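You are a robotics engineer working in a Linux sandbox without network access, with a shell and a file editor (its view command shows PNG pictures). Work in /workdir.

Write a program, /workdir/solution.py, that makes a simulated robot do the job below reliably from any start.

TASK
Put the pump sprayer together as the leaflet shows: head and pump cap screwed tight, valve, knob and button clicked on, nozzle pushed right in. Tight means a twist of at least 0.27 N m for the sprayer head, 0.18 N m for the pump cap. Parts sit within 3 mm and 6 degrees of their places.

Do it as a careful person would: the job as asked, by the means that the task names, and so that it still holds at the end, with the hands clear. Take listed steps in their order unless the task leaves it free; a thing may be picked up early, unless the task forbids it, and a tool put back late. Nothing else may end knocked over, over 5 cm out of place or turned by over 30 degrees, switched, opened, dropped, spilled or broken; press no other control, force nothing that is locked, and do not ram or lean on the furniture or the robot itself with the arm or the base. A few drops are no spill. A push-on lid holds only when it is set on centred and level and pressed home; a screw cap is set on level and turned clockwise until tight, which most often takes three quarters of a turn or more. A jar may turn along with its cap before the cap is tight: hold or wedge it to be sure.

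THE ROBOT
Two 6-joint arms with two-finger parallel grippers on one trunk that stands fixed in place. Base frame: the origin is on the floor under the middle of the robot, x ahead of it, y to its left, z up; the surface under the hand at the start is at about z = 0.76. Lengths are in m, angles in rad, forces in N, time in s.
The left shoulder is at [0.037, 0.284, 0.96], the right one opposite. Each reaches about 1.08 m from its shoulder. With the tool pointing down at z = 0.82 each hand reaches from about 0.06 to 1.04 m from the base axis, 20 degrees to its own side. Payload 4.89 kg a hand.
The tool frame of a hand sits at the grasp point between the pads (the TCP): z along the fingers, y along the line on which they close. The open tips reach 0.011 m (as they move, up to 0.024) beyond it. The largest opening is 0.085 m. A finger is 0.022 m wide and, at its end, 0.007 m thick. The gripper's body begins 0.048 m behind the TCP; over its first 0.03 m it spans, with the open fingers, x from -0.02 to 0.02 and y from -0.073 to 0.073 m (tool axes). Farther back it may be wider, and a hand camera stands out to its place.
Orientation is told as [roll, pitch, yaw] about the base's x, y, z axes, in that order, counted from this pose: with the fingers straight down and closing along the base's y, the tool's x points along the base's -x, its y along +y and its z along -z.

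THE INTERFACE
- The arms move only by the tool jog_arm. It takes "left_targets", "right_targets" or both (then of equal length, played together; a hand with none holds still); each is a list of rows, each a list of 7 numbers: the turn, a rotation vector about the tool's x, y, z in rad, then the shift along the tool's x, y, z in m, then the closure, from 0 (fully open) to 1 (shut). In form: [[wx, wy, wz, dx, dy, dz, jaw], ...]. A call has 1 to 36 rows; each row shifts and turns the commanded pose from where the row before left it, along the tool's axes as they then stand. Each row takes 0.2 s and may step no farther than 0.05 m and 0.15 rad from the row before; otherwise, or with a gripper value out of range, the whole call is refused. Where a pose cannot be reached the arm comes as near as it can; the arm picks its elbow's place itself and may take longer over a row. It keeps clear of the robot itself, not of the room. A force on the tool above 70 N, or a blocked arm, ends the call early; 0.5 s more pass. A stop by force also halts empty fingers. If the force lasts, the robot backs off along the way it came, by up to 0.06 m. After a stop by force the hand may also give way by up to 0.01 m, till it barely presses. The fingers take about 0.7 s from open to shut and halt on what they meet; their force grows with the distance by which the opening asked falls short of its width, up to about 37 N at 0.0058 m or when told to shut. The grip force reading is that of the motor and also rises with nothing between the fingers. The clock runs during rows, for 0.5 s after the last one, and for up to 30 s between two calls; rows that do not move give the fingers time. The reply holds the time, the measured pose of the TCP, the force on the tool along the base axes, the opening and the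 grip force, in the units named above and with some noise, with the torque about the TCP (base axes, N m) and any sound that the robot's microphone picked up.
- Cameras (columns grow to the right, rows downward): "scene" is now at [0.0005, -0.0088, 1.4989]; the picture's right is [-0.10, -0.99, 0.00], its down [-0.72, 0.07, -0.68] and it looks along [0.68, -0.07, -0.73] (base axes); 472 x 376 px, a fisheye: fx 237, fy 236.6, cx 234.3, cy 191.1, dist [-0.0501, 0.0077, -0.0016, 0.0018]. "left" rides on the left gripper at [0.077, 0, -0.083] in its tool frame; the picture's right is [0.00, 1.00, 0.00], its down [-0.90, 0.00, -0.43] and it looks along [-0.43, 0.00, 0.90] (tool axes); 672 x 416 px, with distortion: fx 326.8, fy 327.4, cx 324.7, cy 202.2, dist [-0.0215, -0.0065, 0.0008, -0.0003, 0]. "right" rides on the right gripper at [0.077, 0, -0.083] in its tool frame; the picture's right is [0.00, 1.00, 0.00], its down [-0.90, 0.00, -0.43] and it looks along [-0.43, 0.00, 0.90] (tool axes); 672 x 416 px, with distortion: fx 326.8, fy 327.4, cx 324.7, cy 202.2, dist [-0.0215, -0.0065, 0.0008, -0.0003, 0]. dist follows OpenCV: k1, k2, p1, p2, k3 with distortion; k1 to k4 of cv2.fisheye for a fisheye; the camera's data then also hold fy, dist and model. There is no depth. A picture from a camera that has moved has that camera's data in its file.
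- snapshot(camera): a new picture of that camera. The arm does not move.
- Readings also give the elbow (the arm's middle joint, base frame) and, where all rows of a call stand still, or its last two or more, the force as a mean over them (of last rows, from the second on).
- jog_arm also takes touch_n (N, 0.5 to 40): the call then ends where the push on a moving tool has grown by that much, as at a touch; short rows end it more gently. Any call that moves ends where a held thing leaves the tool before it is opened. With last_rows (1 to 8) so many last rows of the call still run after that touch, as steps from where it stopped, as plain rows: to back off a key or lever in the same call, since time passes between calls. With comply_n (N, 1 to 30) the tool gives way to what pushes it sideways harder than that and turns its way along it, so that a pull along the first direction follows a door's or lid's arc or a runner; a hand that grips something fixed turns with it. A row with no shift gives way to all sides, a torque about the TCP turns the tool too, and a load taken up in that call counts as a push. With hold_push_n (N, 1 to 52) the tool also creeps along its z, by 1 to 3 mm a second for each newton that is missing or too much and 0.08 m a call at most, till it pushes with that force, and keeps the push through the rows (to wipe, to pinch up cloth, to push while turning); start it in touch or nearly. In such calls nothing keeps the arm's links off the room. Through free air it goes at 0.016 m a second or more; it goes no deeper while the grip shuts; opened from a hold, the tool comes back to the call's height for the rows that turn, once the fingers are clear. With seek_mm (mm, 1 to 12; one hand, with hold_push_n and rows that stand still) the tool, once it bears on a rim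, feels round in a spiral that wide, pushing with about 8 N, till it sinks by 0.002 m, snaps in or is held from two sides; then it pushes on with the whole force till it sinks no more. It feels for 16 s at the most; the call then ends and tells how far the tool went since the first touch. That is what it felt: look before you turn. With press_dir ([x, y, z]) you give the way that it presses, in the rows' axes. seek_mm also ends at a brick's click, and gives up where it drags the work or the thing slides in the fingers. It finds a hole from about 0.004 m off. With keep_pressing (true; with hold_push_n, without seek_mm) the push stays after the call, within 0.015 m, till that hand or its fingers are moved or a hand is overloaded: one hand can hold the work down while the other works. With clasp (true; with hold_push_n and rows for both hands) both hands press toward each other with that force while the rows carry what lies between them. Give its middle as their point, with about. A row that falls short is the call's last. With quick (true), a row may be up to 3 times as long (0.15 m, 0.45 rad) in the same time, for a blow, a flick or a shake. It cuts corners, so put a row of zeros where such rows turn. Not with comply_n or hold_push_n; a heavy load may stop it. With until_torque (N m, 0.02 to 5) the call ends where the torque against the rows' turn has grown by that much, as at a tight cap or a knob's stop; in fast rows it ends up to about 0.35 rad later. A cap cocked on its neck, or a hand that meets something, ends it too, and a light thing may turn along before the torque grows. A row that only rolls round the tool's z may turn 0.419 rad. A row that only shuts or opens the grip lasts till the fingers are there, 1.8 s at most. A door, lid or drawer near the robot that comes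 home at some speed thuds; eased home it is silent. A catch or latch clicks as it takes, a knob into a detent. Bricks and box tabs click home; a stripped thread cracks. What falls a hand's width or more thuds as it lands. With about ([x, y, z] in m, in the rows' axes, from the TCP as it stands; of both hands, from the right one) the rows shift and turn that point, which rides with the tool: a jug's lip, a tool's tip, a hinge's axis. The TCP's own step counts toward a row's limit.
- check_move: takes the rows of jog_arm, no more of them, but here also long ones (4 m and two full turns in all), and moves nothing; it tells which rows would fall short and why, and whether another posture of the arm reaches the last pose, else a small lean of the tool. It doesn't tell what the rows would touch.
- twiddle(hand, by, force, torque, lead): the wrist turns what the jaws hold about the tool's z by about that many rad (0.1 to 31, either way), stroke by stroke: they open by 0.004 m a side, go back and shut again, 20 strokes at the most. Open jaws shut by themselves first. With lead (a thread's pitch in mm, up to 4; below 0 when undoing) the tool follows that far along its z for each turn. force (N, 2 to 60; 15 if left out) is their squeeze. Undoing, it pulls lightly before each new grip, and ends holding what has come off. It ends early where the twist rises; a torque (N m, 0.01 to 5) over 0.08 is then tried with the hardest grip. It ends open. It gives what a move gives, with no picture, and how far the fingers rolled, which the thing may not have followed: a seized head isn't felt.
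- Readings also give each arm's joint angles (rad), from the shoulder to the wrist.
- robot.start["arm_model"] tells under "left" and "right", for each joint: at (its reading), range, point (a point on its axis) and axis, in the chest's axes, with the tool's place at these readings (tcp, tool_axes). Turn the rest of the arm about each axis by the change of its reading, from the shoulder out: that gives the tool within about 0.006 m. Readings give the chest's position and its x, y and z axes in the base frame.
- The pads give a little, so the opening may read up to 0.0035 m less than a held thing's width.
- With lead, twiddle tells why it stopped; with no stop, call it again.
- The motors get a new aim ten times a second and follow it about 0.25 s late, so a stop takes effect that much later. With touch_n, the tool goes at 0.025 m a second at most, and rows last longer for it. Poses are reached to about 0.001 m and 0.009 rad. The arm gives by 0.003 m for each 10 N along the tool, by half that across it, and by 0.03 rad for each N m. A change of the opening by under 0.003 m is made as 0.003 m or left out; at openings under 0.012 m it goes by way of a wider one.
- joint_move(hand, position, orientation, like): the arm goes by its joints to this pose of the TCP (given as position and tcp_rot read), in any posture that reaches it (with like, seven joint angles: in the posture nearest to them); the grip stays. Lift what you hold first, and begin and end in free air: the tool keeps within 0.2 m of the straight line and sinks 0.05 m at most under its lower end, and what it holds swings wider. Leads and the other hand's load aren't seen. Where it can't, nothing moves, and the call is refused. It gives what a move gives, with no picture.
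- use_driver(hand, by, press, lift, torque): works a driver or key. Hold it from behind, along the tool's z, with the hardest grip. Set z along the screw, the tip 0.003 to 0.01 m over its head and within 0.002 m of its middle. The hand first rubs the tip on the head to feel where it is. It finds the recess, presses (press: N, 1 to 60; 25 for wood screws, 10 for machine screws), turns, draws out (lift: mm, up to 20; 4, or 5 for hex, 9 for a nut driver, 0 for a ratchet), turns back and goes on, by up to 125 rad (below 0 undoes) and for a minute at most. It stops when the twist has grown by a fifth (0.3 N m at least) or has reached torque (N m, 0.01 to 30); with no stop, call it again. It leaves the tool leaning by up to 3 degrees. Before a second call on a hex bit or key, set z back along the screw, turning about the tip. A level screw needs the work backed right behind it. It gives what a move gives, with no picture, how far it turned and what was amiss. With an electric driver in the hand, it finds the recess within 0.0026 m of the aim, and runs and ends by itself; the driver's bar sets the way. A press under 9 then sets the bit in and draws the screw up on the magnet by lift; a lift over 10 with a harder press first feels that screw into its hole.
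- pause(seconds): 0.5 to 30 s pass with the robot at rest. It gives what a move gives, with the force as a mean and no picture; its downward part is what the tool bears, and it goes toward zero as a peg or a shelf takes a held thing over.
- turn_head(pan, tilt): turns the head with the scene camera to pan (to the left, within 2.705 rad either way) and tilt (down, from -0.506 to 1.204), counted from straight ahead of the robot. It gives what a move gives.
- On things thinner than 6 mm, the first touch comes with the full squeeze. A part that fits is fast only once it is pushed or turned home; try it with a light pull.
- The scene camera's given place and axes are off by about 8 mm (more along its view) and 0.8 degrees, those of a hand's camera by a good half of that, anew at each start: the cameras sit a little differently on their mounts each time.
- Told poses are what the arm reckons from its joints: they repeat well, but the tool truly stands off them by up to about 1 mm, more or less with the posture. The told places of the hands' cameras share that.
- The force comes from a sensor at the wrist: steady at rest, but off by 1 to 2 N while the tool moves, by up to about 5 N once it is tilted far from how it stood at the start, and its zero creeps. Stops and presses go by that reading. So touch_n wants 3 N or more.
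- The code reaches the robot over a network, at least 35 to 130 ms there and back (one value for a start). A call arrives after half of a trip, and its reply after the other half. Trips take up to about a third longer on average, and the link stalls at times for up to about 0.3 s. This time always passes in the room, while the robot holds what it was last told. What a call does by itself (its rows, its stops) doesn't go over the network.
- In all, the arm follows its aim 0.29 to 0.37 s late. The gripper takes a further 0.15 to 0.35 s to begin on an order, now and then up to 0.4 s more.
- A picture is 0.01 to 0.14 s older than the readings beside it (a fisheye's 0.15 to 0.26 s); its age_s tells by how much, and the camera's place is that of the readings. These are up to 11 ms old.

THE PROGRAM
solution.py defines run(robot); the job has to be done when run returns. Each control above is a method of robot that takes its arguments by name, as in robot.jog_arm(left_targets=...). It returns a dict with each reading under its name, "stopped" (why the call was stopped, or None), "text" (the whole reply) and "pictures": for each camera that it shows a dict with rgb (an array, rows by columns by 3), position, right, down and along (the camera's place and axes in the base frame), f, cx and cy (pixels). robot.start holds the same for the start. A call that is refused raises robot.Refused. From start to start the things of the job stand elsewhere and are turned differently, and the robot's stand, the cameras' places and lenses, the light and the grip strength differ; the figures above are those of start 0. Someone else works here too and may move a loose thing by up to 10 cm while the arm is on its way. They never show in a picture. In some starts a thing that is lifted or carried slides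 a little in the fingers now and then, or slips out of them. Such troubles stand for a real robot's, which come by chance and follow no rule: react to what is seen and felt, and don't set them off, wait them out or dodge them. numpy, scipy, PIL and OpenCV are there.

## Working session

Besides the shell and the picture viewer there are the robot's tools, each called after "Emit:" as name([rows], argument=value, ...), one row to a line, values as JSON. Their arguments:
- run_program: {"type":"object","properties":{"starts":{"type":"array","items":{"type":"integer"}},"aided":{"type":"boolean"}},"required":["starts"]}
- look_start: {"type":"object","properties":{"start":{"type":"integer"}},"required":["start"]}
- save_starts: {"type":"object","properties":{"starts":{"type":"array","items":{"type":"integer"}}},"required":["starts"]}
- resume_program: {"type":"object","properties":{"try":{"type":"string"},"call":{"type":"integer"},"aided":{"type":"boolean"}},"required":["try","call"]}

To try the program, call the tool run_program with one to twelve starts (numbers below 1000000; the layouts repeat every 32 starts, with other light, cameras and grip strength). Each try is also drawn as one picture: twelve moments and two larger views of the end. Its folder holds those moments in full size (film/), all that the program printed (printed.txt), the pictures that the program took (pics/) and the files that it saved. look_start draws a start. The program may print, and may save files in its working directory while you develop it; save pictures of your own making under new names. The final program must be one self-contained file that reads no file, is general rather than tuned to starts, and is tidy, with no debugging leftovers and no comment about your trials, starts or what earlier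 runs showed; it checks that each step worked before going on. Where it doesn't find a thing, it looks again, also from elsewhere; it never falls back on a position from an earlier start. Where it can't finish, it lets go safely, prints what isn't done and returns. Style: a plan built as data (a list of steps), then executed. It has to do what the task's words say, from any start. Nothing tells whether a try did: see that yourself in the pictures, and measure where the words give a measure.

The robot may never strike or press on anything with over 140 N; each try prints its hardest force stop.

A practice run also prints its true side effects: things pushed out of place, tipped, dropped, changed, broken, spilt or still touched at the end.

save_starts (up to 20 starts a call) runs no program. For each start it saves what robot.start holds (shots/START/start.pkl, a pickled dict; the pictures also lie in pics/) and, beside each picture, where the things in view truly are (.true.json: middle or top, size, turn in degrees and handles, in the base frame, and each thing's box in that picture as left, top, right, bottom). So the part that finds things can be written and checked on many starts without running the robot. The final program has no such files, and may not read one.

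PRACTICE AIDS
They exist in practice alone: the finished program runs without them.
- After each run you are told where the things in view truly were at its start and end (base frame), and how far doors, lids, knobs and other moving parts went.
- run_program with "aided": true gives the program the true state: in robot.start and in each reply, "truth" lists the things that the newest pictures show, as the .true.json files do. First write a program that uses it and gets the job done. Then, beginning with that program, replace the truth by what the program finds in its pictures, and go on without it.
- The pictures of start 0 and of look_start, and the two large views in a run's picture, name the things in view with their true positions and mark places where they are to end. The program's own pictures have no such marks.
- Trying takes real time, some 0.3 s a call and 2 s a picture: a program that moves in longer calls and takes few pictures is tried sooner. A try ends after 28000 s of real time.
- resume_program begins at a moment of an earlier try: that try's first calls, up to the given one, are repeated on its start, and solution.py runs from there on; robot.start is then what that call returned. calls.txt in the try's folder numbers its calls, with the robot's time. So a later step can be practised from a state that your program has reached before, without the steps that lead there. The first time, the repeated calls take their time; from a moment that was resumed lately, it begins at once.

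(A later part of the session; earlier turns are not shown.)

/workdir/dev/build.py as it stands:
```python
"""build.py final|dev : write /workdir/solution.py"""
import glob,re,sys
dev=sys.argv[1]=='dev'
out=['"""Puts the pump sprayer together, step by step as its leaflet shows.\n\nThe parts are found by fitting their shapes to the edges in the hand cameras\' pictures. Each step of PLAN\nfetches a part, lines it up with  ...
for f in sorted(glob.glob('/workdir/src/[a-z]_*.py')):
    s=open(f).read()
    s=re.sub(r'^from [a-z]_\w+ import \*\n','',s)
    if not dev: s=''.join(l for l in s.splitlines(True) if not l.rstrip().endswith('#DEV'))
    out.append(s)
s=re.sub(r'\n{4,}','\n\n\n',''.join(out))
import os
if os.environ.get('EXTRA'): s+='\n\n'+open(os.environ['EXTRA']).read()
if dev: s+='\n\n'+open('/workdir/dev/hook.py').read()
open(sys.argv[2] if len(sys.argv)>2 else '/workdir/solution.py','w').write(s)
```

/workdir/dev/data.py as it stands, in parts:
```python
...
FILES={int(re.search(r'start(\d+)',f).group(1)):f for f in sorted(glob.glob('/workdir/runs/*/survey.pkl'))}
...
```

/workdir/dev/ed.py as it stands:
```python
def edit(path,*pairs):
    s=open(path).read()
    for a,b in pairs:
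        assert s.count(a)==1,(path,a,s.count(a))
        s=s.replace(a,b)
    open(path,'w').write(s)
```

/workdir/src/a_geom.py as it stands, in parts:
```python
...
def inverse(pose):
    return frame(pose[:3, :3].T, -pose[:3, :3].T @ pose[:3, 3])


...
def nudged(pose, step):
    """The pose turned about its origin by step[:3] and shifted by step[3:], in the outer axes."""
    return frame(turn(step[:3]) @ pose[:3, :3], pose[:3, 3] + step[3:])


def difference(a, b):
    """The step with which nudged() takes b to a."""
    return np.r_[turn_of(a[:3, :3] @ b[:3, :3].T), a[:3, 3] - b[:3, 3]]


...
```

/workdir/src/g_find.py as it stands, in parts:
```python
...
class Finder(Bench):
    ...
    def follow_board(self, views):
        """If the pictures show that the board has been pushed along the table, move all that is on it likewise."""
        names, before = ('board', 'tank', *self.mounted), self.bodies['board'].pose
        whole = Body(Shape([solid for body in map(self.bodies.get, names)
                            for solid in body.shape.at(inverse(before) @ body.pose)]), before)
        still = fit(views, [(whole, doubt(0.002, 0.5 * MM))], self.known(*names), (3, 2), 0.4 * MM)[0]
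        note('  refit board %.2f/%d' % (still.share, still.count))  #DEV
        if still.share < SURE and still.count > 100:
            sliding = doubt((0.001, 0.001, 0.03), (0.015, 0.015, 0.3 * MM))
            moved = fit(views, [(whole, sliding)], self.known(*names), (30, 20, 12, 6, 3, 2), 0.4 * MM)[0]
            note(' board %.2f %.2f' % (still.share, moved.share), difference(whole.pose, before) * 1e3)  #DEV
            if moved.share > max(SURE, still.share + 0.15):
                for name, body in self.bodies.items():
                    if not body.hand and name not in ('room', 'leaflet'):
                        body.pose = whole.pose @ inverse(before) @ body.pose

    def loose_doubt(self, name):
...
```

```bash
cd /workdir; cat src/d_arm.py src/b_models.py; cat dev/t_fetch.py dev/hook.py
```

```text
from c_view import *


# ---------------------------------------------------------------- the arms

DOWN = np.diag([-1.0, 1.0, -1.0])  # the tool's axes with the fingers straight down
WRIST_RANGE = 2.85


class Trouble(Exception):
    """Something did not go as planned."""


def level(yaw=0.0, pitch=0.0):
    """The tool's axes, turned from straight down: a pitch below zero lifts the fingers toward the yaw."""
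    return turn(Z * yaw) @ turn(Y * pitch) @ DOWN


class Arm:
    """An arm's geometry, with the elbow up and the wrist the way round in which it starts."""

    def __init__(self, model, chest):
        points, across = np.array(model['point']) + chest, np.array(model['axis'][1])
        tcp, along = np.array(model['tcp']) + chest, np.array(model['tool_axes'][2])
        self.base, self.limits = points[0], np.array(model['range'])
        self.hand_length = (tcp - points[5]) @ along
        joints = np.array([points[1], points[3], points[5], tcp - self.hand_length * along]) - self.base
        self.offsets = joints @ across
        self.lengths = np.linalg.norm(np.diff(joints - np.outer(self.offsets, across), axis=0), axis=1)

    def posture(self, tools):
        """For each tool pose: its (heading, pitch, roll, spin), how far the joints are from their limits, the links."""
        upper, fore, link_length = self.lengths
        wrist = tools[:, :3, 3] - self.hand_length * tools[:, :3, 2]
        x, y, z = (wrist - self.base).T
        heading = np.arctan2(y, x) - np.arcsin(np.clip(self.offsets[3] / np.hypot(x, y), -1, 1))
        out, across = (np.c_[np.cos(heading + a), np.sin(heading + a), 0 * z] for a in (0, QUARTER))
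        own = np.einsum('nji,njk->nik', np.stack([out, across, 0 * out + Z], 2), tools[:, :3, :3]) @ DOWN
        pitch, roll = np.arctan2(own[:, 0, 2], own[:, 2, 2]), np.arcsin(np.clip(-own[:, 1, 2], -1, 1))
        spin = np.arctan2(own[:, 1, 0], own[:, 1, 1])
        knuckle = wrist - link_length * (np.cos(pitch)[:, None] * out - np.sin(pitch)[:, None] * Z)
        radius, height = np.sum((knuckle - self.base) * out, 1), (knuckle - self.base)[:, 2]
        span = np.hypot(radius, height)
        bend = np.arccos(np.clip((span ** 2 - upper ** 2 - fore ** 2) / (2 * upper * fore), -1, 1))
        lean = np.arctan2(radius, height) - np.arctan2(fore * np.sin(bend), upper + fore * np.cos(bend))
        spare = np.min([np.minimum(angle - low, high - angle) for angle, (low, high) in (
            (heading, (-1.7, 1.7)), (lean, self.limits[1]), (bend, (0.2, self.limits[3, 1])),
            (lean + bend - pitch, self.limits[4]), (roll, (-1.3, 1.3)), (spin, self.limits[6]),
            (np.sin(lean) * np.abs(np.sin(heading)), (-0.4, 2)))], axis=0)  # the last keeps the elbow off the trunk
        elbow = self.base + upper * (np.sin(lean)[:, None] * out + np.cos(lean)[:, None] * Z)
        inner, outer = self.offsets[0] * across, (self.offsets[1] - self.offsets[3]) * across
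        links = np.stack([
            (self.base + inner, elbow + inner), (elbow + inner, elbow + outer + self.offsets[3] * across),
            (elbow + self.offsets[1] * across, knuckle + outer), (knuckle + 1.28 * outer, knuckle),
            (1.3 * knuckle - 0.3 * wrist, wrist), (wrist - 0.03 * tools[:, :3, 2], wrist + 0.06 * tools[:, :3, 2])])
        return np.c_[heading, pitch, roll, spin], spare, links.transpose(2, 0, 1, 3)

    LINK_RADII = (0.06, 0.06, 0.047, 0.044, 0.044, 0.044)

    def between(self, start, end, step=0.012):
        """Tool poses on a straight line, turning so that the wrist's joints move evenly."""
        angles = self.posture(np.array([start, end]))[0]
        length = max(np.linalg.norm(end[:3, 3] - start[:3, 3]), 0.18 * np.linalg.norm(angles[1] - angles[0]))
        return self.blend(start, end, np.linspace(0, 1, 2 + int(length / step)))

    def blend(self, start, end, shares):
        angles = self.posture(np.array([start, end]))[0]
        angles = angles[0] + shares[:, None] * (angles[1] - angles[0])
        tools = np.tile(np.eye(4), (len(shares), 1, 1))
        tools[:, :3, :3] = (Rotation.from_euler('z', angles[:, :1])
                            * Rotation.from_euler('YXZ', angles[:, 1:])).as_matrix() @ DOWN
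        tools[:, :3, 3] = start[:3, 3] + shares[:, None] * (end[:3, 3] - start[:3, 3])
        return tools

    def solids(self, tool, gap):
        """The arm and its hand, as something to be hidden by or to keep clear of."""
        found = [solid for shape in gripper(round(gap / MM)) for solid in shape.at(tool)]
        for (start, end), radius in zip(self.posture(tool[None])[2][0], self.LINK_RADII):
            way = unit(end - start) * radius * 0.8
            found += beam(start - way, end + way, radius)
        return found


class Space:
    """Where one arm may go: it knows the obstacles, the other arm and what the hand carries."""

    def __init__(self, arm, solids, other_solids, gap, load=np.zeros((0, 3))):
        self.arm, self.things, self.other = arm, Shape(solids), Shape(other_solids)
        points, berth = hand_points(round(gap / MM))
        self.points, self.berth = np.vstack([points, load]), np.r_[berth, np.zeros(len(load))]

    def room(self, tools, most=0.02):
        """For each tool pose, the clearance that is left (below zero where it collides or cannot be reached)."""
        _, spare, links = self.arm.posture(tools)
        left = np.full(len(tools), -1.0)
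        shares = np.linspace(0, 1, 7)[:, None]
        radii = np.repeat(self.arm.LINK_RADII, len(shares))
        for chunk in np.array_split(np.nonzero(spare > 0)[0], 1 + len(tools) // 16):
            if len(chunk):
                hand = (self.points @ tools[chunk, :3, :3].transpose(0, 2, 1) + tools[chunk, None, :3, 3]).reshape(-1, 3)
                limbs = (links[chunk, :, :1] + shares * (links[chunk, :, 1:] - links[chunk, :, :1])).reshape(-1, 3)
                left[chunk] = np.min([
                    (shape.distance(points, most + np.max(berth)).reshape(len(chunk), -1) - berth).min(1)
                    for shape, points, berth in ((self.things, hand, self.berth), (self.things, limbs, radii + 0.02),
                                                 (self.other, hand, 0.02), (self.other, limbs, radii + 0.025))], axis=0)
        return np.minimum(left, 0.5 * (spare - 0.04))

    def passes(self, start, end, margin):
        """Whether the straight way keeps the margin, or near its ends as much as they have."""
        tools = self.arm.between(start, end)
        spin = self.arm.posture(tools)[0][:, 3]
        if np.abs(np.diff(spin)).max() > 1:
            return False
        room = self.room(tools)
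        steps = np.arange(len(tools)) * 1.5 * MM - MM
        need = np.minimum(margin, np.minimum(room[0] + steps, room[-1] + steps[::-1]))
        return bool(np.all(room >= np.maximum(need, -0.05)))

    def route(self, start, end, random):
        """Way points from start to end, or None."""
        if self.room(end[None])[0] < -2 * MM:
            return None
        return self.detour(start, end, 0.015) or self.detour(start, end, 0.006) or self.wander(start, end, 0.008, random)

    def detour(self, start, end, margin):
        """Way points from start to end: straight if that is free, else over or round the obstacles; or None."""
        if self.passes(start, end, margin):
            return [end]
        low, ways = max(start[2, 3], end[2, 3]), itertools.product((0, 0.04, 0.09, 0.15, 0.22, 0.3), (0, 0.08, 0.16, 0.26))
        for height, back in sorted(ways, key=lambda way: way[0] + 2 * way[1]):
            top = [shifted(pose, (-back, 0, low + height - pose[2, 3])) for pose in (start, end)]
            half = self.arm.blend(*top, np.array([0.5]))[0]
            for stops in ([half], top, [top[0], frame(start[:3, :3], half[:3, 3]), half, top[1]]):
                if (self.room(np.array(stops)).min() > min(margin, 0.005)
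                        and all(self.passes(a, b, margin) for a, b in zip([start] + stops, stops + [end]))):
                    return stops + [end]
        return None

    def wriggle(self, start, random):
        """Short steps that lead out of a tight place, each to where there is more room."""
        stops, room = [start], self.room(start[None])[0]
        for _ in range(25):
            if room > 0.016:
                break
            steps = random.normal(size=(48, 6))
            steps = np.c_[0.04 * steps[:, :3], 5 * MM * unit(steps[:, 3:])]
            tools = np.array([nudged(stops[-1], step) for step in steps])
            rooms = self.room(tools)
            if rooms.max() > room:
                stops, room = stops + [tools[rooms.argmax()]], rooms.max()
        return stops[1:]

    def wander(self, start, end, margin, random):
        """A route found by growing trees of free straight moves from both its ends, or None."""
        trees = [[start]], [[end]]
        for k in range(500):
            tree, other = trees[k % 2], trees[1 - k % 2]
            path = tree[random.integers(len(tree))]
            axes = self.arm.blend(path[-1], other[0][0], random.random(1) ** 2)[0][:3, :3]
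            pose = frame(axes, path[-1][:3, 3] + random.normal((-0.02, 0, 0.03), random.uniform(0.015, 0.07)))
            if self.room(pose[None])[0] > margin and self.passes(path[-1], pose, margin):
                tree.append(path + [pose])
                for rest in other[0], other[random.integers(len(other))]:
                    if self.passes(pose, rest[-1], margin):
                        return (path + [pose] + rest[::-1])[::1 - 2 * (k % 2)][1:]
        return None


class Robot:
    """The robot's controls in terms of tool poses, with its latest readings."""

    def __init__(self, link):
        self.link, self.reading, self.sounds = link, link.start, []
        chest = np.array(link.start['chest position'])
        self.arms = {hand: Arm(link.start['arm_model'][hand], chest) for hand in HANDS}
        self.cameras = {hand: Camera() for hand in HANDS}
        self.aims = {hand: self.tool(hand) for hand in HANDS}
        self.closures = dict.fromkeys(HANDS, 0.0)

    def tool(self, hand):
        axes = Rotation.from_euler('xyz', self.reading[hand + '_tcp_rot']).as_matrix() @ DOWN
        return frame(axes, self.reading[hand + '_position'])

    def gap(self, hand):
        return float(np.clip(self.reading[hand + '_finger_gap'], 0, FULL_GAP))

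    def force(self, hand):  #DEV
        return np.array(self.reading[hand + '_ft_force'])  #DEV
  #DEV
    def twist(self, hand):
        """The torque against a clockwise turn about the vertical."""
        return self.reading[hand + '_ft_torque'][2]

    def wrist_left(self, hand, tool):
        """How far the wrist can still turn the tool clockwise."""
        return self.arms[hand].posture(tool[None])[0][0, 3] + WRIST_RANGE

    def solids(self, hand):
        return self.arms[hand].solids(self.tool(hand), self.gap(hand))

    def picture(self, hand):
        picture = self.link.snapshot(camera=hand)['pictures'][hand]
        return View(picture, hand, self.cameras[hand], {h: self.tool(h) for h in HANDS},
                    self.solids('left') + self.solids('right'))

    def follow(self, hand, poses, **options):
        """Lead the tool through the poses, one row each. Tells why it was stopped, if it was."""
        for first in range(0, len(poses), 36):
            rows, aim = [], self.aims[hand]
            for pose in poses[first:first + 36]:
                step, aim = inverse(aim) @ pose, pose
                rows.append([*np.round(np.r_[turn_of(step[:3, :3]), step[:3, 3]], 7).tolist(), self.closures[hand]])
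            try:
                self.reading = self.link.jog_arm(**{hand + '_targets': rows}, **options)
            except self.link.Refused as refusal:
                raise Trouble(f'a move was refused: {refusal}') from None
            self.sounds += re.findall(r'heard: (.*)', self.reading['text'])
            miss = difference(self.tool(hand), aim)
            arrived = np.linalg.norm(miss[3:]) < 1.5 * MM and np.linalg.norm(miss[:3]) < 0.015
            plain = arrived and not self.reading['stopped'] and 'hold_push_n' not in options
            self.aims[hand] = nudged(aim, 0.25 * miss) if plain else self.tool(hand)
            if self.reading['stopped']:
                return self.reading['stopped']
            if first + 36 < len(poses) and (np.linalg.norm(miss[3:]) > 0.01 or np.linalg.norm(miss[:3]) > 0.05):
                return 'it fell short'
        return None

    def glide(self, hand, stops, speed=0.2, **options):
        """Go through the way points on straight lines, easing into each."""
        arm, poses, start = self.arms[hand], [], self.aims[hand]
        for end in stops:
            fine = arm.between(start, end, 0.004)
            turns = Rotation.from_matrix(fine[:-1, :3, :3].transpose(0, 2, 1) @ fine[1:, :3, :3]).magnitude()
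            rows = max(np.linalg.norm(end[:3, 3] - start[:3, 3]) / (0.2 * speed), turns.max() * len(turns) / 0.135)
            ramp = np.minimum(1, np.minimum(*(np.arange(1, math.ceil(rows) + 2)[::s] / 2 for s in (1, -1))))
            poses += list(arm.blend(start, end, np.cumsum(ramp) / ramp.sum())) + [end]
            start = end
        return self.follow(hand, poses, **options)

    def order_gap(self, hand, gap):
        """Have the fingers go to this opening with the next move; at zero they shut with their whole force."""
        self.closures[hand] = float(np.clip(1 - gap / FULL_GAP, 0, 1))

    def open_to(self, hand, gap):
        self.order_gap(hand, gap)
        self.follow(hand, [self.aims[hand]] * 3)

    def push(self, hand, way, force, **options):
        """Push for a moment along a direction of the base frame."""
        return self.follow(hand, [self.aims[hand]] * 6, hold_push_n=force,
                           press_dir=(way @ self.aims[hand][:3, :3]).tolist(), **options)
from a_geom import *


# ---------------------------------------------------------------- the things, measured in mm

def sides(make):
    """What `make` gives for both signs."""
    return make(-1) + make(1)


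# The work board: origin in the middle of its top, x away from the robot, y along it.
BOARD_HEIGHT = 0.768
TANK_PLACE, POST_PLACE = place(45.3), place(56, -210.4)
ROD_PLACE, NOZZLE_PLACE = place(60.2, 310), place(-51.3, 276, 18.1, (-QUARTER, 0, 0))
GANTRY, VALVE_BLOCK = place(60.1, 200), place(-49.8, 149.9)
BOARD = Shape(
    box((-125, 125), (-380, 380), (0, 0), marked=True)
    + lathe((0, 24.3), (50, 24.3), at=POST_PLACE)
    + sides(lambda s: box((s * 52.8, s * 60.8), (-42, 42), (0, 12.3), TANK_PLACE)
            + box((-42, 42), (s * 52.8, s * 60.8), (0, 12.3), TANK_PLACE)
            + box((-19.8, 19.8), (s * 32.1, s * 39.9), (0, 95.5), GANTRY))
    + box((-19.8, 19.8), (-39.9, 39.9), (95.5, 105.4), GANTRY) + hole(105.4, 12.8, GANTRY)
    + lathe((0, 13.7), (10.3, 13.7), at=GANTRY)
    + box((-13.5, 13.5), (-13.5, 13.5), (0, 12.1), VALVE_BLOCK) + hole(12.1, 4.5, VALVE_BLOCK)
    + box((-19.3, 19.3), (-19.3, 19.3), (0, 22.3), ROD_PLACE) + hole(22.3, 10.3, ROD_PLACE)
    + [solid for y in (279.8, 302.8)
       for solid in box((-18, 18), (-3, 3), (0, 10), place(-49.8, y))
       + sides(lambda s: box((s * 9.7, s * 18), (-3, 3), (10, 17.5), place(-49.8, y)))])

# What carries the parts, and what the arms keep away from, in the board's frame.
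GROUND = Shape(box((-125, 125), (-380, 380), (-20, 0)) + box((-150, 560), (-600, 600), (-100, -8)))
LEVELS = np.array([0, -8, -3, 14]) * MM  # of the board, the table, the tray and its cloth
ROOM = Shape(box((145, 515), (-130, 155), (-8, -3))          # tray
             + box((143, 155), (-130, 155), (-8, 17)) + box((143, 515), (142, 155), (-8, 17))
             + box((130, 515), (-130, -112), (-8, 17))
             + box((226, 354), (-19, 116), (-8, 14))         # cloth
             + box((380, 520), (10, 140), (0, 260))          # spray bottle
             + box((430, 600), (220, 440), (0, 320))         # vase
             + box((490, 700), (-900, 700), (-100, 1500))    # curtain
             + box((-70, 700), (600, 1000), (-700, 1500)))   # wardrobe

# The leaflet's easel: origin in the middle of its front foot.
LEAFLET = Shape(box((0, 3), (-210, 210), (0, 292), place(rotation=(0, 0.436, 0))))
EASEL = Shape(box((0, 60), (-215, 215), (0, 297), place(-2, rotation=(0, 0.436, 0))))

BOSS = place(-40)
TANK = Shape(box((-51.3, 51.3), (-51.3, 51.3), (0, 5.2))
             + lathe((5.2, 50.2), (95.5, 50.2), (98.6, 49.6), (114, 24.7), (145.4, 24.7)) + hole(145.4, 21.2)
             + lathe((100, 7.9), (117.4, 7.9), at=BOSS) + hole(117.4, 4.2, BOSS))

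# A part's z is the axis on which it is put on, and points out of its seat.
SPOUT, PIN = place(z=28.7, rotation=(-QUARTER, 0, 0)), place(y=-55.1)
VALVE = Shape(lathe((-8.2, 3.2), (-7.2, 4), (0, 4), (0, 7.9), (10.8, 7.9), (12.8, 6.1)))
HEAD = Shape(lathe((0, 29.3), (15.8, 29.3), (15.8, 26.8), (39.2, 26.8), (39.2, 16.9), (50.5, 16.9)) + hole(50.5, 12.3)
             + lathe((20, 8.7), (55.7, 8.7), at=SPOUT) + hole(55.7, 5, SPOUT)
             + eased_box((-10.4, 10.4), (-78.8, -20), (20.3, 37), 1.2)
             + eased_box((-9.3, 9.3), (-79.8, -62.4), (-41.4, 30), 1.2)
             + lathe((36.6, 2.8), (45, 2.8), at=PIN))
BARREL = Shape(lathe((-178.2, 5.8), (-169.7, 5.8), (-169.7, 3.1), (-108.5, 3.1), (-108.5, 3.8), (-99, 12.1),
                     (-9.5, 12.1), (-9.5, 16), (0, 16)) + hole(0, 12.2))
ROD = Shape(lathe((0, 9.5), (8, 9.5), (8, 3.9), (135, 3.9)))
CAP = Shape(lathe((0, 21.3), (23.8, 21.3)) + hole(23.8, 4.5) + hole(0, 17.3))
KNOB = Shape(lathe((0, 8.5), (10.5, 8.5), (10.5, 13.3), (15.1, 21), (25, 21), (30, 15.2)) + hole(0, 4.3))
BUTTON = Shape(lathe((0, 9.5), (12.6, 9.5), (15, 6.4)) + hole(0, 3.2))
NOZZLE = Shape(lathe((-25.9, 3.8), (-24.9, 4.8), (0, 4.8), (0, 8), (29.7, 8), (39, 2.9)))


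# ---------------------------------------------------------------- the gripper, in the tool's frame

FULL_GAP = 0.085
CAMERA = frame(np.array([[0, -0.9027, -0.4303], [1, 0, 0], [0, -0.4303, 0.9027]]), (0.077, 0, -0.083))
PAD_LENGTH, PAD_WIDTH = 37.5 * MM, 22 * MM


def tip_of(gap):
    """How far the finger tips reach beyond the tool's origin: they swing on links."""
    return math.sqrt((57.5 * MM) ** 2 - (gap / 2 - 5.7 * MM) ** 2) - 33.5 * MM


def link(start, end, width, thickness):
    """A flat link between two (y, z) points."""
    angle = math.atan2(end[0] - start[0], end[1] - start[1])
    return box((-width / 2, width / 2), (-thickness / 2, thickness / 2), (-5, math.dist(start, end) + 5),
               place(0, *start, (-angle, 0, 0)))


@functools.cache
def gripper(gap_mm):
    """The shapes of the fingers and of the rest of the hand, at this opening."""
    half, tip = gap_mm / 2, tip_of(gap_mm * MM) / MM
    fingers = sides(lambda s: box((-11, 11), (s * half, s * (half + 7.5)), (tip - 37.5, tip))
                    + box((-11, 11), (s * (half + 7.5), s * (half + 13.5)), (tip - 37.5, tip - 5.5)))
    elbow = (56 + half * 0.15, -66 - half * 0.48)
    rest = sides(lambda s: box((-15, 15), (s * half, s * (half + 30)), (tip - 54, tip - 41))
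                 + link((s * 13.2, -77.5), (s * (half + 7.5), tip - 44.5), 39, 12)
                 + link((s * elbow[0], elbow[1]), (s * (half + 24), tip - 49), 30, 14)
                 + link((s * 30, -84), (s * elbow[0], elbow[1]), 20, 14))
    rest += (box((-19, 19), (-24, 24), (-102, -49)) + box((-19, 19), (-40, 40), (-102, -66))
             + lathe((-205, 38), (-101, 38)) + box((-57, -35), (-16, 16), (-122, -82))
             + box((-21, 21), (-19, 19), (-26, -2), CAMERA) + box((35, 72), (-10, 10), (-126, -103)))
    return Shape(fingers), Shape(rest)


@functools.cache
def hand_points(gap_mm):
    """Points on the hand, and the berth that each needs."""
    fingers, rest = gripper(gap_mm)
    near, far = fingers.skin(5.6 * MM), rest.skin(14 * MM)
    near, far = near[fingers.distance(near) > -1e-4], far[rest.distance(far) > -1e-3]
    far = far[np.unique(np.round(far / (9 * MM)), axis=0, return_index=True)[1]]
    return np.vstack([near, far]), np.r_[np.zeros(len(near)), np.where(far[:, 2] > -0.06, 3 * MM, 6 * MM)]
from t_plan import *
import h_hand, os
class Done(Exception): pass
def sim(s, names):
    b=bench_of(s); out=[f'{s}']; t0=time.time()
    h_hand.note=lambda *w: None
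    def look(part): return []
    def pick(part,g,views):
        body=b.bodies[part.name]; own=inverse(body.pose)@g.tool
        out.append(f'{part.name[:3]} {g.hand[0]} w{g.width*1e3:.0f}+{(g.opening-g.width)*1e3:.0f} b{np.degrees(np.arccos(np.clip(-own[2,2],-1,1))):.0f} l{np.degrees(np.arccos(-g.tool[2,2])):.0f} c{g.cost:.1f}'); b.g=g
    def lay(part,goals):
        g=b.g; body=b.bodies[part.name]; body.pose=Planner(b,part,body.pose).placing(g.hand,inverse(body.pose)@g.tool,g.width,goals[0])[0]; out.append('>')
    b.look_closely=look; b.pick=pick; b.lay_down=lay; b.is_well_held=lambda p: True
    if os.environ.get('FLIP'):
        for n in names:
            body=b.bodies[n]; body.pose=aligned(body.pose,{'u':-Z,'s':turn(Z*s)@X}[os.environ['FLIP']],body.shape.middle)
            body.pose=shifted(body.pose,Z*(b.level_under(apply(body.pose,body.shape.middle))-apply(body.pose,body.shape.hull)[:,2].min()))
    for st in PLAN:
        p=PARTS[st.part]
        if st.part in names:
            out.append('|')
            try:
                b.fetch(p)
                if p.start_yaw is not None and len(b.g.goal.poses)>1: out.append('ANYYAW')
            except Trouble as e: out.append('FAIL')
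        b.bodies[p.name].pose=b.seat_of(p); b.mounted.add(p.name)
    print(*out,'%.0fs'%(time.time()-t0),flush=True)
for s in sys.argv[2:]: sim(int(s), sys.argv[1].split(','))
# ---- dev hook: log file, record, call limit
import pickle, time, traceback
np.set_printoptions(precision=1, suppress=True, linewidth=250)
class Rec:
    def __init__(s, link, most=2200):
        s._l = link; s.start = link.start; s.Refused = link.Refused; s.n = 0; s.most = most; s.f = open('rec.pkl', 'wb'); s.truth = {}; s.clock = 0
        s.t0 = time.time(); s.dump('start', {}, link.start)
    def dump(s, name, k, r):
        r = dict(r); r['pictures'] = {c: dict(p, rgb=cv2.imencode('.png', np.asarray(p['rgb']))[1]) for c, p in r.get('pictures', {}).items() if name != 'jog_arm'}
        pickle.dump((name, k, r), s.f); s.f.flush()
    def __getattr__(s, name):
        if name.startswith('_'): raise AttributeError(name)
        def call(**k):
            if s.n > s.most or time.time() - s.t0 > 6000: raise SystemError('too many calls')
            r = getattr(s._l, name)(**k); s.n += 1; s.dump(name, k, r); s.clock = r.get('clock', s.clock)
            for t in r.get('truth', []): s.truth[t['name']] = t
            return r
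        return call
LINK = LOG = None
def note(*words):
    if words[0] == '=====':
        job = words[2]; words = words[:2]; link = job.robot.link; job.robot.link = None
        if isinstance(link, Rec): open(f'ck_{link.n}.txt', 'w').write(words[1])
        job.robot.link = link
    print('%4d %4.0f' % (LINK.n, LINK.clock), *words, file=LOG, flush=True)
plain_run = run
def run(robot):
    global LINK, LOG
    LINK, LOG = Rec(robot), open('log.txt', 'w')
    try:
        plain_run(LINK)
    except Exception:
        note(traceback.format_exc()); print(traceback.format_exc()[-400:])
    note('END real %.0f s cpu %.0f' % (time.time() - LINK.t0, time.process_time()))
    for t in LINK.truth.values(): note('TRUTH', t['name'], t.get('centre'), t.get('yaw'), t.get('tilt'))
```

```bash
cd /workdir; grep -n "def aligned" -A14 src/a_geom.py; grep -n "def shifted" -A5 src/a_geom.py; cat dev/ed.py; cat dev/t_board.py
```

```text
76:def aligned(pose, direction, pivot=(0, 0, 0)):
77-    """The pose turned about a point of its own until its z has that direction."""
78-    axes = swing(pose[:3, 2], unit(direction + 1e-6)) @ pose[:3, :3]
79-    return frame(axes, apply(pose, pivot) - axes @ pivot)
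80-
81-
82-def doubt(turns, shifts, lever=(0, 0, 0), axes=np.eye(3)):
83-    """The covariance of a pose that may be off by so much along these axes, turning about a point `lever` short of it."""
84-    mix = np.block([[axes, 0 * axes], [np.cross(axes.T, lever).T, axes]])
85-    return mix @ np.diag(np.square(np.r_[np.ones(3) * turns, np.ones(3) * shifts])) @ mix.T
86-
87-
88-# ---------------------------------------------------------------- shapes
89-
90-@dataclass
51:def shifted(pose, by):
52-    return frame(pose[:3, :3], pose[:3, 3] + by)
53-
54-
55-def nudged(pose, step):
56-    """The pose turned about its origin by step[:3] and shifted by step[3:], in the outer axes."""
def edit(path,*pairs):
    s=open(path).read()
    for a,b in pairs:
        assert s.count(a)==1,(path,a,s.count(a))
        s=s.replace(a,b)
    open(path,'w').write(s)
"""t_board.py folder upto: the new follow_board and tell_ends on the pictures of a recorded try"""
import sys; sys.path.insert(0,'/workdir/dev')
from replay import *
import copy, time
d='/workdir/runs/'+sys.argv[1]
new=module('/tmp/new.py'); m=module(d+'/solution.py'); link=Link(d,int(sys.argv[2])); m.note=lambda *w: None
out=[]; new.note=lambda *w: out.append(w)
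plain=m.Finder.refit; seen=set(); line=[]
def refit(self,views,name,trials,*a,**k):
    if len(views)>=2 and link.n not in seen and 'slack' in k or len(views)>=2 and len(trials)>=9 and not self.bodies[name].hand or link.n not in seen and len(views)==2:
        seen.add(link.n); j=copy.copy(self); j.__class__=new.Job; j.bodies={n:new.Body(b.shape,b.pose,b.colour,b.hand,b.gripped) for n,b in self.bodies.items()}
        del out[:]
        if len(trials)>=9 and not self.bodies[name].hand:
            j.tell_ends(views,new.PARTS[name]); print(f'[{link.n} {name} {j.bodies[name].pose[2,2]:.1f} {" ".join("%.2f"%(eval(x.split("/")[0])-2) for x in out[0][3].split()[:3])}]',end=' ')
        else:
            t=time.process_time(); j.follow_board(views); print(link.n,name[:3],out[0][0][14:],*(out[1] if len(out)>1 else ()),end=', ')
    return plain(self,views,name,trials,*a,**k)
m.Finder.refit=refit
try: m.plain_run(link)
except Stop: pass
print()
```

```bash
cd /workdir/dev; (timeout 560 python t_fetch.py valve,head,barrel,rod,cap,knob,button,nozzle $(seq 48 55) > /tmp/f1.txt 2>&1 &  timeout 560 python t_fetch.py valve,head,barrel,rod,cap,knob,button,nozzle $(seq 56 63) > /tmp/f2.txt 2>&1; wait); cat /tmp/f1.txt /tmp/f2.txt
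```

```text
48 | val l w16+18 b90 l15 c3.3 > val r w16+18 b75 l15 c3.0 | hea r w54+18 b30 l66 c3.6 > hea r w54+18 b15 l10 c1.0 | bar r w32+18 b75 l13 c1.9 | rod l w8+18 b0 l0 c0.9 | cap r w43+18 b0 l1 c0.9 | kno r w42+18 b45 l7 c1.5 | but l w19+18 b15 l13 c2.0 | noz l w16+18 b45 l45 c2.7 37s
49 | val r w23+7 b64 l52 c5.0 > val r w16+18 b75 l15 c2.9 | hea r w54+18 b15 l11 c1.1 | bar l w24+12 b90 l15 c2.5 | rod l w8+18 b15 l15 c0.9 | cap r w43+18 b15 l15 c1.1 | kno r w42+18 b15 l14 c1.3 | but l w19+18 b15 l18 c2.4 | noz l w16+18 b45 l45 c2.7 19s
50 | val l w16+18 b105 l13 c2.5 > val r w16+18 b75 l15 c2.9 | hea r w54+18 b0 l1 c0.9 | bar l w32+18 b75 l16 c2.1 | rod l w8+18 b0 l0 c0.9 | cap r w43+18 b0 l1 c0.9 | kno r w42+18 b0 l0 c1.1 | but l w19+18 b0 l2 c1.7 | noz l w16+18 b45 l45 c2.7 19s
Traceback (most recent call last):
  File "/workdir/dev/t_fetch.py", line 28, in <module>
    for s in sys.argv[2:]: sim(int(s), sys.argv[1].split(','))
                           ~~~^^^^^^^^^^^^^^^^^^^^^^^^^^^^^^^^
  File "/workdir/dev/t_fetch.py", line 5, in sim
    b=bench_of(s); out=[f'{s}']; t0=time.time()
  File "/workdir/dev/t_plan.py", line 6, in bench_of
    views,board,tank,T=calibrated(s); l=L(); l.start=load(s)[3]
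                       ~~~~~~~~~~^^^
  File "/workdir/dev/data.py", line 27, in calibrated
    views,pose,T,start=load(s)
                       ~~~~^^^
  File "/workdir/dev/data.py", line 7, in load
    views,board,T,start=pickle.load(open(FILES[s],'rb'))
                                         ~~~~~^^^
KeyError: 51
56 | val l w16+18 b75 l14 c2.7 | hea r w18+18 b60 l33 c2.9 > hea r w54+18 b15 l10 c0.9 | bar l w24+18 b90 l3 c2.1 | rod l w8+18 b15 l15 c0.9 | cap r w43+18 b0 l1 c1.0 | kno r w42+18 b0 l1 c1.2 | but l w19+18 b15 l12 c2.0 | noz l w16+18 b45 l45 c2.7 26s
Traceback (most recent call last):
  File "/workdir/dev/t_fetch.py", line 28, in <module>
    for s in sys.argv[2:]: sim(int(s), sys.argv[1].split(','))
                           ~~~^^^^^^^^^^^^^^^^^^^^^^^^^^^^^^^^
  File "/workdir/dev/t_fetch.py", line 5, in sim
    b=bench_of(s); out=[f'{s}']; t0=time.time()
  File "/workdir/dev/t_plan.py", line 6, in bench_of
    views,board,tank,T=calibrated(s); l=L(); l.start=load(s)[3]
                       ~~~~~~~~~~^^^
  File "/workdir/dev/data.py", line 27, in calibrated
    views,pose,T,start=load(s)
                       ~~~~^^^
  File "/workdir/dev/data.py", line 7, in load
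    views,board,T,start=pickle.load(open(FILES[s],'rb'))
                                         ~~~~~^^^
KeyError: 57
```

```bash
cd /workdir/dev; cat data.py t_plan.py; python -c "
from data import *
print(sorted(FILES))"; ls ../runs | tail -40; df -h /workdir | tail -1
```

```text
import sys,glob,pickle,re,time
sys.path[:0]=['/workdir/src','/workdir/dev']
from c_view import *
np.set_printoptions(precision=2,suppress=True,linewidth=200)
FILES={int(re.search(r'start(\d+)',f).group(1)):f for f in sorted(glob.glob('/workdir/runs/*/survey.pkl'))}
def load(s):
    views,board,T,start=pickle.load(open(FILES[s],'rb'))
    for v in views: v.rgb=v.rgb.astype(np.float32); v.maps={}; v.robot_solids=[q for q in v.robot_solids if np.linalg.norm(q.pose[:3,3]-v.told[:3,3])>.02]
    return views,board,T,start
def draw(view,bodies,others=(),scale=1):
    im=cv2.resize(view.rgb[...,::-1].astype(np.uint8),None,fx=scale,fy=scale,interpolation=cv2.INTER_CUBIC)
    for b in bodies:
        _,px,_,_=outline(view,b,view.hiders([o for o in (*bodies,*others) if o is not b]))
        for p in px:
            q=np.round((p+.5)*scale-.5).astype(int)
            im[q[1],q[0]]=(255,0,255) if b.colour in('blue','black',None,'grey') else (255,255,0)
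    return im
def sheet(ims,cols,out):
    h=max(i.shape[0] for i in ims);w=max(i.shape[1] for i in ims)
    M=np.zeros(((len(ims)+cols-1)//cols*h,cols*w,3),np.uint8)
    for k,i in enumerate(ims): M[k//cols*h:k//cols*h+i.shape[0],k%cols*w:k%cols*w+i.shape[1]]=i
    cv2.imwrite(out,M)

def calibrated(s):
    import os
    f=f'/tmp/cal{s}.pkl'
    views,pose,T,start=load(s)
    board=Body(BOARD,pose); tank=Body(TANK,pose@TANK_PLACE)
    if os.path.exists(f):
        board.pose,tank.pose,offs,mounts=pickle.load(open(f,'rb'))
        for v,o,m in zip(views,offs,mounts): v.offset=o; v.camera.mount=m
    else:
        flat=[.002,.002,.03,.01,.01,.0005]
        fit(views,[(board,flat)],[tank],(20,14,10),slack=3*MM)
        tank.pose=board.pose@TANK_PLACE
        for v in views: v.offset*=0
        fit(views,[(board,flat),(tank,[.001,.001,.02,.003,.003,.0005])],[],(12,8,5,3,2,2),calibrate=True,slack=.3*MM)
        pickle.dump((board.pose,tank.pose,[v.offset for v in views],[v.camera.mount for v in views]),open(f,'wb'))
    return views,board,tank,T
from t_find import *
from i_job import *
class L: pass
N={'sprayer head':'head','pump knob':'knob','thumb button':'button','relief valve':'valve','pump cap':'cap','pump barrel':'barrel'}
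def bench_of(s):
    views,board,tank,T=calibrated(s); l=L(); l.start=load(s)[3]
    b=Job(Robot(l)); F=pickle.load(open(f'/tmp/found{s}.pkl','rb'))
    b.bodies.update(board=board,tank=tank,room=Body(ROOM,board.pose),leaflet=Body(LEAFLET,F['leaflet']),rod=Body(ROD,board.pose@ROD_PLACE),nozzle=Body(NOZZLE,board.pose@NOZZLE_PLACE,'yellow'))
    for k,n in N.items(): b.bodies[n]=Body(PARTS[n].shape,F[k],PARTS[n].colour)
    return b
def tell(b,n,g,pl):
    own=inverse(b.bodies[n].pose)@g.tool
    return f'{g.hand[0]} w{g.width*1e3:.0f}+{(g.opening-g.width)*1e3:.0f} b{np.degrees(np.arccos(np.clip(-own[2,2],-1,1))):.0f} c{pl.cost:.1f}{" s%.0f"%(pl.short*1e3) if n=="barrel" else ""}{" X" if len(g.after)>1 else ""} '
if __name__=='__main__':
  for s in ([int(a) for a in sys.argv[1:]] or sorted(FILES)):
    b=bench_of(s); line=f'{s} '; t0=time.time()
    for st in PLAN:
        n=st.part; p=PARTS[n]; t=time.time(); pl=Planner(b,p,b.bodies[n].pose)
        for k,goal in enumerate(b.seatings(p)):
            g=pl.choose(goal)
            if g: break
        line+=f'| {n[:3]}{k or ""} '+(tell(b,n,g,pl) if g else f'NONE {time.time()-t:.0f}s ')
        if not g:
            t=time.time(); goals=list(b.resting_places(p,True)); pl=Planner(b,p,b.bodies[n].pose); g=next(filter(None,(pl.choose(x) for x in goals)),None)
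            line+=f'[{[len(x.poses) for x in goals]} '+(tell(b,n,g,pl) if g else 'NONE')+f'{time.time()-t:.0f}s] '
        b.bodies[n].pose=b.seat_of(p); b.mounted.add(n)
    print(line,'%.0fs'%(time.time()-t0),flush=True)
[32, 33, 34, 35, 36, 37, 38, 39, 40, 41, 42, 43, 44, 45, 46, 47, 48, 49, 50, 52, 53, 56, 58, 59, 62, 63]
026_start38
026_start39
027_start33
027_start35
027_start36
027_start37
027_start38
027_start43
027_start45
027_start46
027_start47
027_start49
027_start52
027_start59
028_start33
029_start33
030_start33
030_start35
030_start37
030_start38
030_start40
030_start41
030_start42
030_start43
030_start44
030_start48
030_start52
030_start59
031_start50
031_start51
031_start53
031_start54
031_start55
031_start56
031_start57
031_start58
031_start60
031_start61
031_start62
031_start63
/dev/vda        252G  8.6G   73G  11% /
```

```bash
cd /workdir; python - <<'E'
import sys; sys.path.insert(0,'dev')
from ed import edit
edit('src/g_find.py',("""                for name, body in self.bodies.items():
                    if not body.hand and name not in ('room', 'leaflet'):
                        body.pose = whole.pose @ inverse(before) @ body.pose
""","""                step = difference(whole.pose, before) * (0, 0, 1, 1, 1, 0)
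                slide = nudged(before, step) @ inverse(before)
                for name, body in self.bodies.items():
                    if not body.hand and name not in ('room', 'leaflet'):
                        body.pose = slide @ body.pose
"""))
E
sed -n 50,75p src/a_geom.py
cd dev; (timeout 560 python t_fetch.py valve,head,barrel,rod,cap,knob,button,nozzle 52 53 32 33 34 35 36 37 38 39 40 > /tmp/f1.txt 2>&1 &  timeout 560 python t_fetch.py valve,head,barrel,rod,cap,knob,button,nozzle 58 59 62 63 41 42 43 44 45 46 47 > /tmp/f2.txt 2>&1; wait); cat /tmp/f1.txt /tmp/f2.txt
```

```text
def shifted(pose, by):
    return frame(pose[:3, :3], pose[:3, 3] + by)


def nudged(pose, step):
    """The pose turned about its origin by step[:3] and shifted by step[3:], in the outer axes."""
    return frame(turn(step[:3]) @ pose[:3, :3], pose[:3, 3] + step[3:])


def difference(a, b):
    """The step with which nudged() takes b to a."""
    return np.r_[turn_of(a[:3, :3] @ b[:3, :3].T), a[:3, 3] - b[:3, 3]]


def swing(a, b):
    """The least rotation that takes direction a to direction b."""
    axis = np.cross(a, b)
    return turn(unit(axis) * math.atan2(np.linalg.norm(axis), a @ b))


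def spun(angles):
    """Frames turned about z."""
    return np.array([frame(turn(Z * angle)) for angle in angles])


52 | val l w16+18 b90 l15 c2.7 > val r w16+18 b75 l15 c3.0 | hea r w54+18 b0 l1 c0.9 | bar r w32+18 b75 l13 c2.0 | rod l w8+18 b0 l0 c0.9 | cap r w43+18 b15 l3 c1.0 | kno r w42+18 b0 l1 c1.1 | but l w19+18 b0 l1 c1.6 | noz l w16+18 b45 l45 c2.7 18s
53 | val r w16+18 b90 l0 c2.8 | hea r w18+18 b60 l34 c2.4 > hea r w54+18 b15 l14 c1.1 | bar r w32+18 b75 l13 c2.0 | rod l w8+18 b30 l30 c1.1 | cap r w43+18 b0 l0 c0.9 | kno r w42+18 b15 l14 c1.1 | but r w19+18 b15 l16 c2.2 | noz l w16+18 b45 l45 c2.7 28s
32 | val r w16+18 b75 l12 c2.9 | hea r w18+18 b60 l37 c2.6 > hea r w54+18 b15 l10 c1.0 | bar l w32+18 b75 l13 c1.7 | rod l w8+18 b0 l0 c0.9 | cap r w43+18 b0 l1 c0.9 | kno r w42+18 b0 l2 c1.1 | but l w19+18 b0 l3 c1.8 | noz l w16+18 b45 l45 c2.7 26s
33 | val l w16+18 b75 l13 c2.5 | hea r w18+18 b75 l20 c2.7 > hea r w54+18 b15 l10 c1.1 | bar l w32+12 b60 l28 c2.5 | rod l w8+18 b0 l0 c0.8 | cap r w43+18 b0 l1 c1.0 | kno r w42+18 b0 l2 c1.2 | but l w19+18 b15 l13 c2.1 | noz l w16+18 b45 l45 c2.7 27s
34 | val l w16+7 b90 l1 c3.3 > val r w16+18 b90 l0 c2.8 | hea r w18+18 b45 l47 c3.1 > hea r w54+18 b15 l10 c1.0 | bar r w32+18 b75 l13 c2.0 | rod l w8+18 b15 l15 c0.9 | cap r w43+18 b0 l1 c0.9 | kno r w42+18 b0 l1 c1.1 | but l w19+18 b15 l16 c2.2 | noz l w16+18 b45 l45 c2.7 37s
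35 | bar l w24+18 b90 l15 c2.6 > val l w16+18 b135 l39 c4.2 > val l w16+18 b75 l15 c3.0 | hea r w18+18 b75 l20 c2.8 > hea r w54+18 b15 l10 c0.9 | bar l w32+18 b75 l15 c2.1 | rod l w8+18 b0 l0 c0.9 | cap r w43+18 b0 l1 c1.0 | kno r w42+18 b0 l1 c1.2 | but l w19+18 b0 l1 c1.8 | noz l w16+18 b45 l45 c2.7 56s
36 | val l w16+18 b90 l1 c2.3 > val l w16+18 b75 l15 c3.2 | hea r w54+18 b0 l0 c0.9 | bar l w32+18 b75 l15 c2.1 | rod l w8+18 b0 l0 c0.8 | cap r w43+18 b0 l1 c1.0 | kno r w42+18 b0 l1 c1.2 | but l w19+18 b0 l0 c1.6 | noz l w16+18 b45 l45 c2.7 21s
37 | val l w16+18 b90 l15 c3.3 | hea r w59+18 b90 l1 c1.8 > hea r w18+18 b45 l45 c2.1 > hea r w54+18 b15 l10 c1.2 | bar l w24+18 b90 l15 c2.2 | rod l w8+18 b0 l0 c0.8 | cap l w43+18 b0 l0 c1.1 | kno r w42+18 b15 l13 c1.3 | but l w19+18 b0 l1 c1.6 | noz l w16+18 b45 l45 c2.7 132s
38 | val r w16+18 b90 l1 c2.4 > val r w16+18 b75 l15 c2.8 | hea r w18+18 b60 l33 c2.6 > hea r w54+18 b15 l10 c1.0 | bar l w24+18 b105 l11 c1.7 > bar r w32+18 b75 l15 c1.8 | rod l w8+18 b0 l0 c0.8 | cap r w43+18 b0 l0 c1.0 | kno r w42+18 b0 l2 c1.2 | but l w19+18 b0 l2 c1.7 | noz l w16+18 b45 l45 c2.7 57s
39 | val r w16+18 b60 l27 c3.1 | hea r w18+12 b60 l33 c3.0 > hea r w54+18 b15 l10 c1.0 | bar l w32+18 b75 l13 c1.9 | rod l w8+18 b0 l0 c0.8 | cap r w43+18 b0 l0 c1.0 | kno r w42+18 b0 l0 c1.2 | but l w19+18 b0 l2 c1.8 | noz l w16+18 b45 l45 c2.7 27s
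40 | val r w16+18 b75 l14 c2.8 | hea r w54+18 b45 l47 c2.5 > hea r w54+18 b15 l10 c1.1 | bar l w32+18 b75 l13 c1.9 | rod l w8+18 b0 l0 c0.9 | cap r w43+18 b0 l1 c0.9 | kno r w42+18 b0 l1 c1.1 | but l w19+18 b0 l1 c1.8 | noz l w16+18 b45 l45 c2.7 33s
58 | val l w16+12 b90 l16 c3.1 > val r w16+18 b75 l15 c3.0 | hea r w59+18 b90 l7 c1.9 > hea r w18+18 b45 l45 c2.0 > hea r w54+18 b15 l10 c1.0 | bar l w32+18 b75 l13 c1.9 | rod l w8+18 b0 l0 c0.8 | cap l w43+18 b0 l18 c1.2 | kno r w42+18 b15 l14 c1.2 | but l w19+18 b0 l2 c1.8 | noz l w16+18 b45 l45 c2.7 141s
59 | val l w16+7 b135 l43 c5.1 > val r w16+18 b75 l15 c2.8 | hea r w59+18 b90 l5 c1.9 > hea r w18+18 b45 l45 c2.3 > hea r w54+18 b15 l10 c1.1 | bar l w32+18 b75 l16 c1.9 | rod l w8+18 b0 l0 c0.8 | cap l w43+18 b0 l0 c1.0 | kno r w42+18 b15 l15 c1.3 | but l w19+18 b15 l14 c2.0 | noz l w16+18 b45 l45 c2.7 145s
62 | val l w16+18 b75 l13 c2.5 | hea r w59+18 b90 l1 c1.7 > hea r w18+18 b60 l30 c1.8 > hea r w54+18 b15 l10 c1.1 | bar l w32+18 b75 l13 c1.7 | rod l w8+18 b0 l0 c0.8 | cap r w43+18 b0 l1 c1.0 | kno r w42+18 b0 l2 c1.1 | but l w19+18 b15 l18 c2.1 | noz l w16+18 b45 l45 c2.7 128s
63 | val r w16+18 b75 l16 c3.1 | hea r w18+18 b60 l32 c2.7 > hea r w54+18 b15 l10 c1.0 | bar r w32+18 b75 l18 c2.1 | rod l w8+18 b0 l0 c0.9 | cap r w43+18 b0 l1 c1.0 | kno r w42+18 b0 l1 c1.2 | but l w19+18 b15 l15 c2.1 | noz l w16+18 b45 l45 c2.7 37s
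```

```bash
cd /workdir; python dev/build.py final /tmp/final.py; python -m pyflakes /tmp/final.py 2>&1 | head; awk 'length>130' /tmp/final.py | wc -l; wc -l /tmp/final.py; python dev/build.py dev; python -c "import ast;ast.parse(open('solution.py').read())"; grep -c disorder solution.py
```

```text
python3.13: No module named pyflakes
3
2240 /tmp/final.py
0
```

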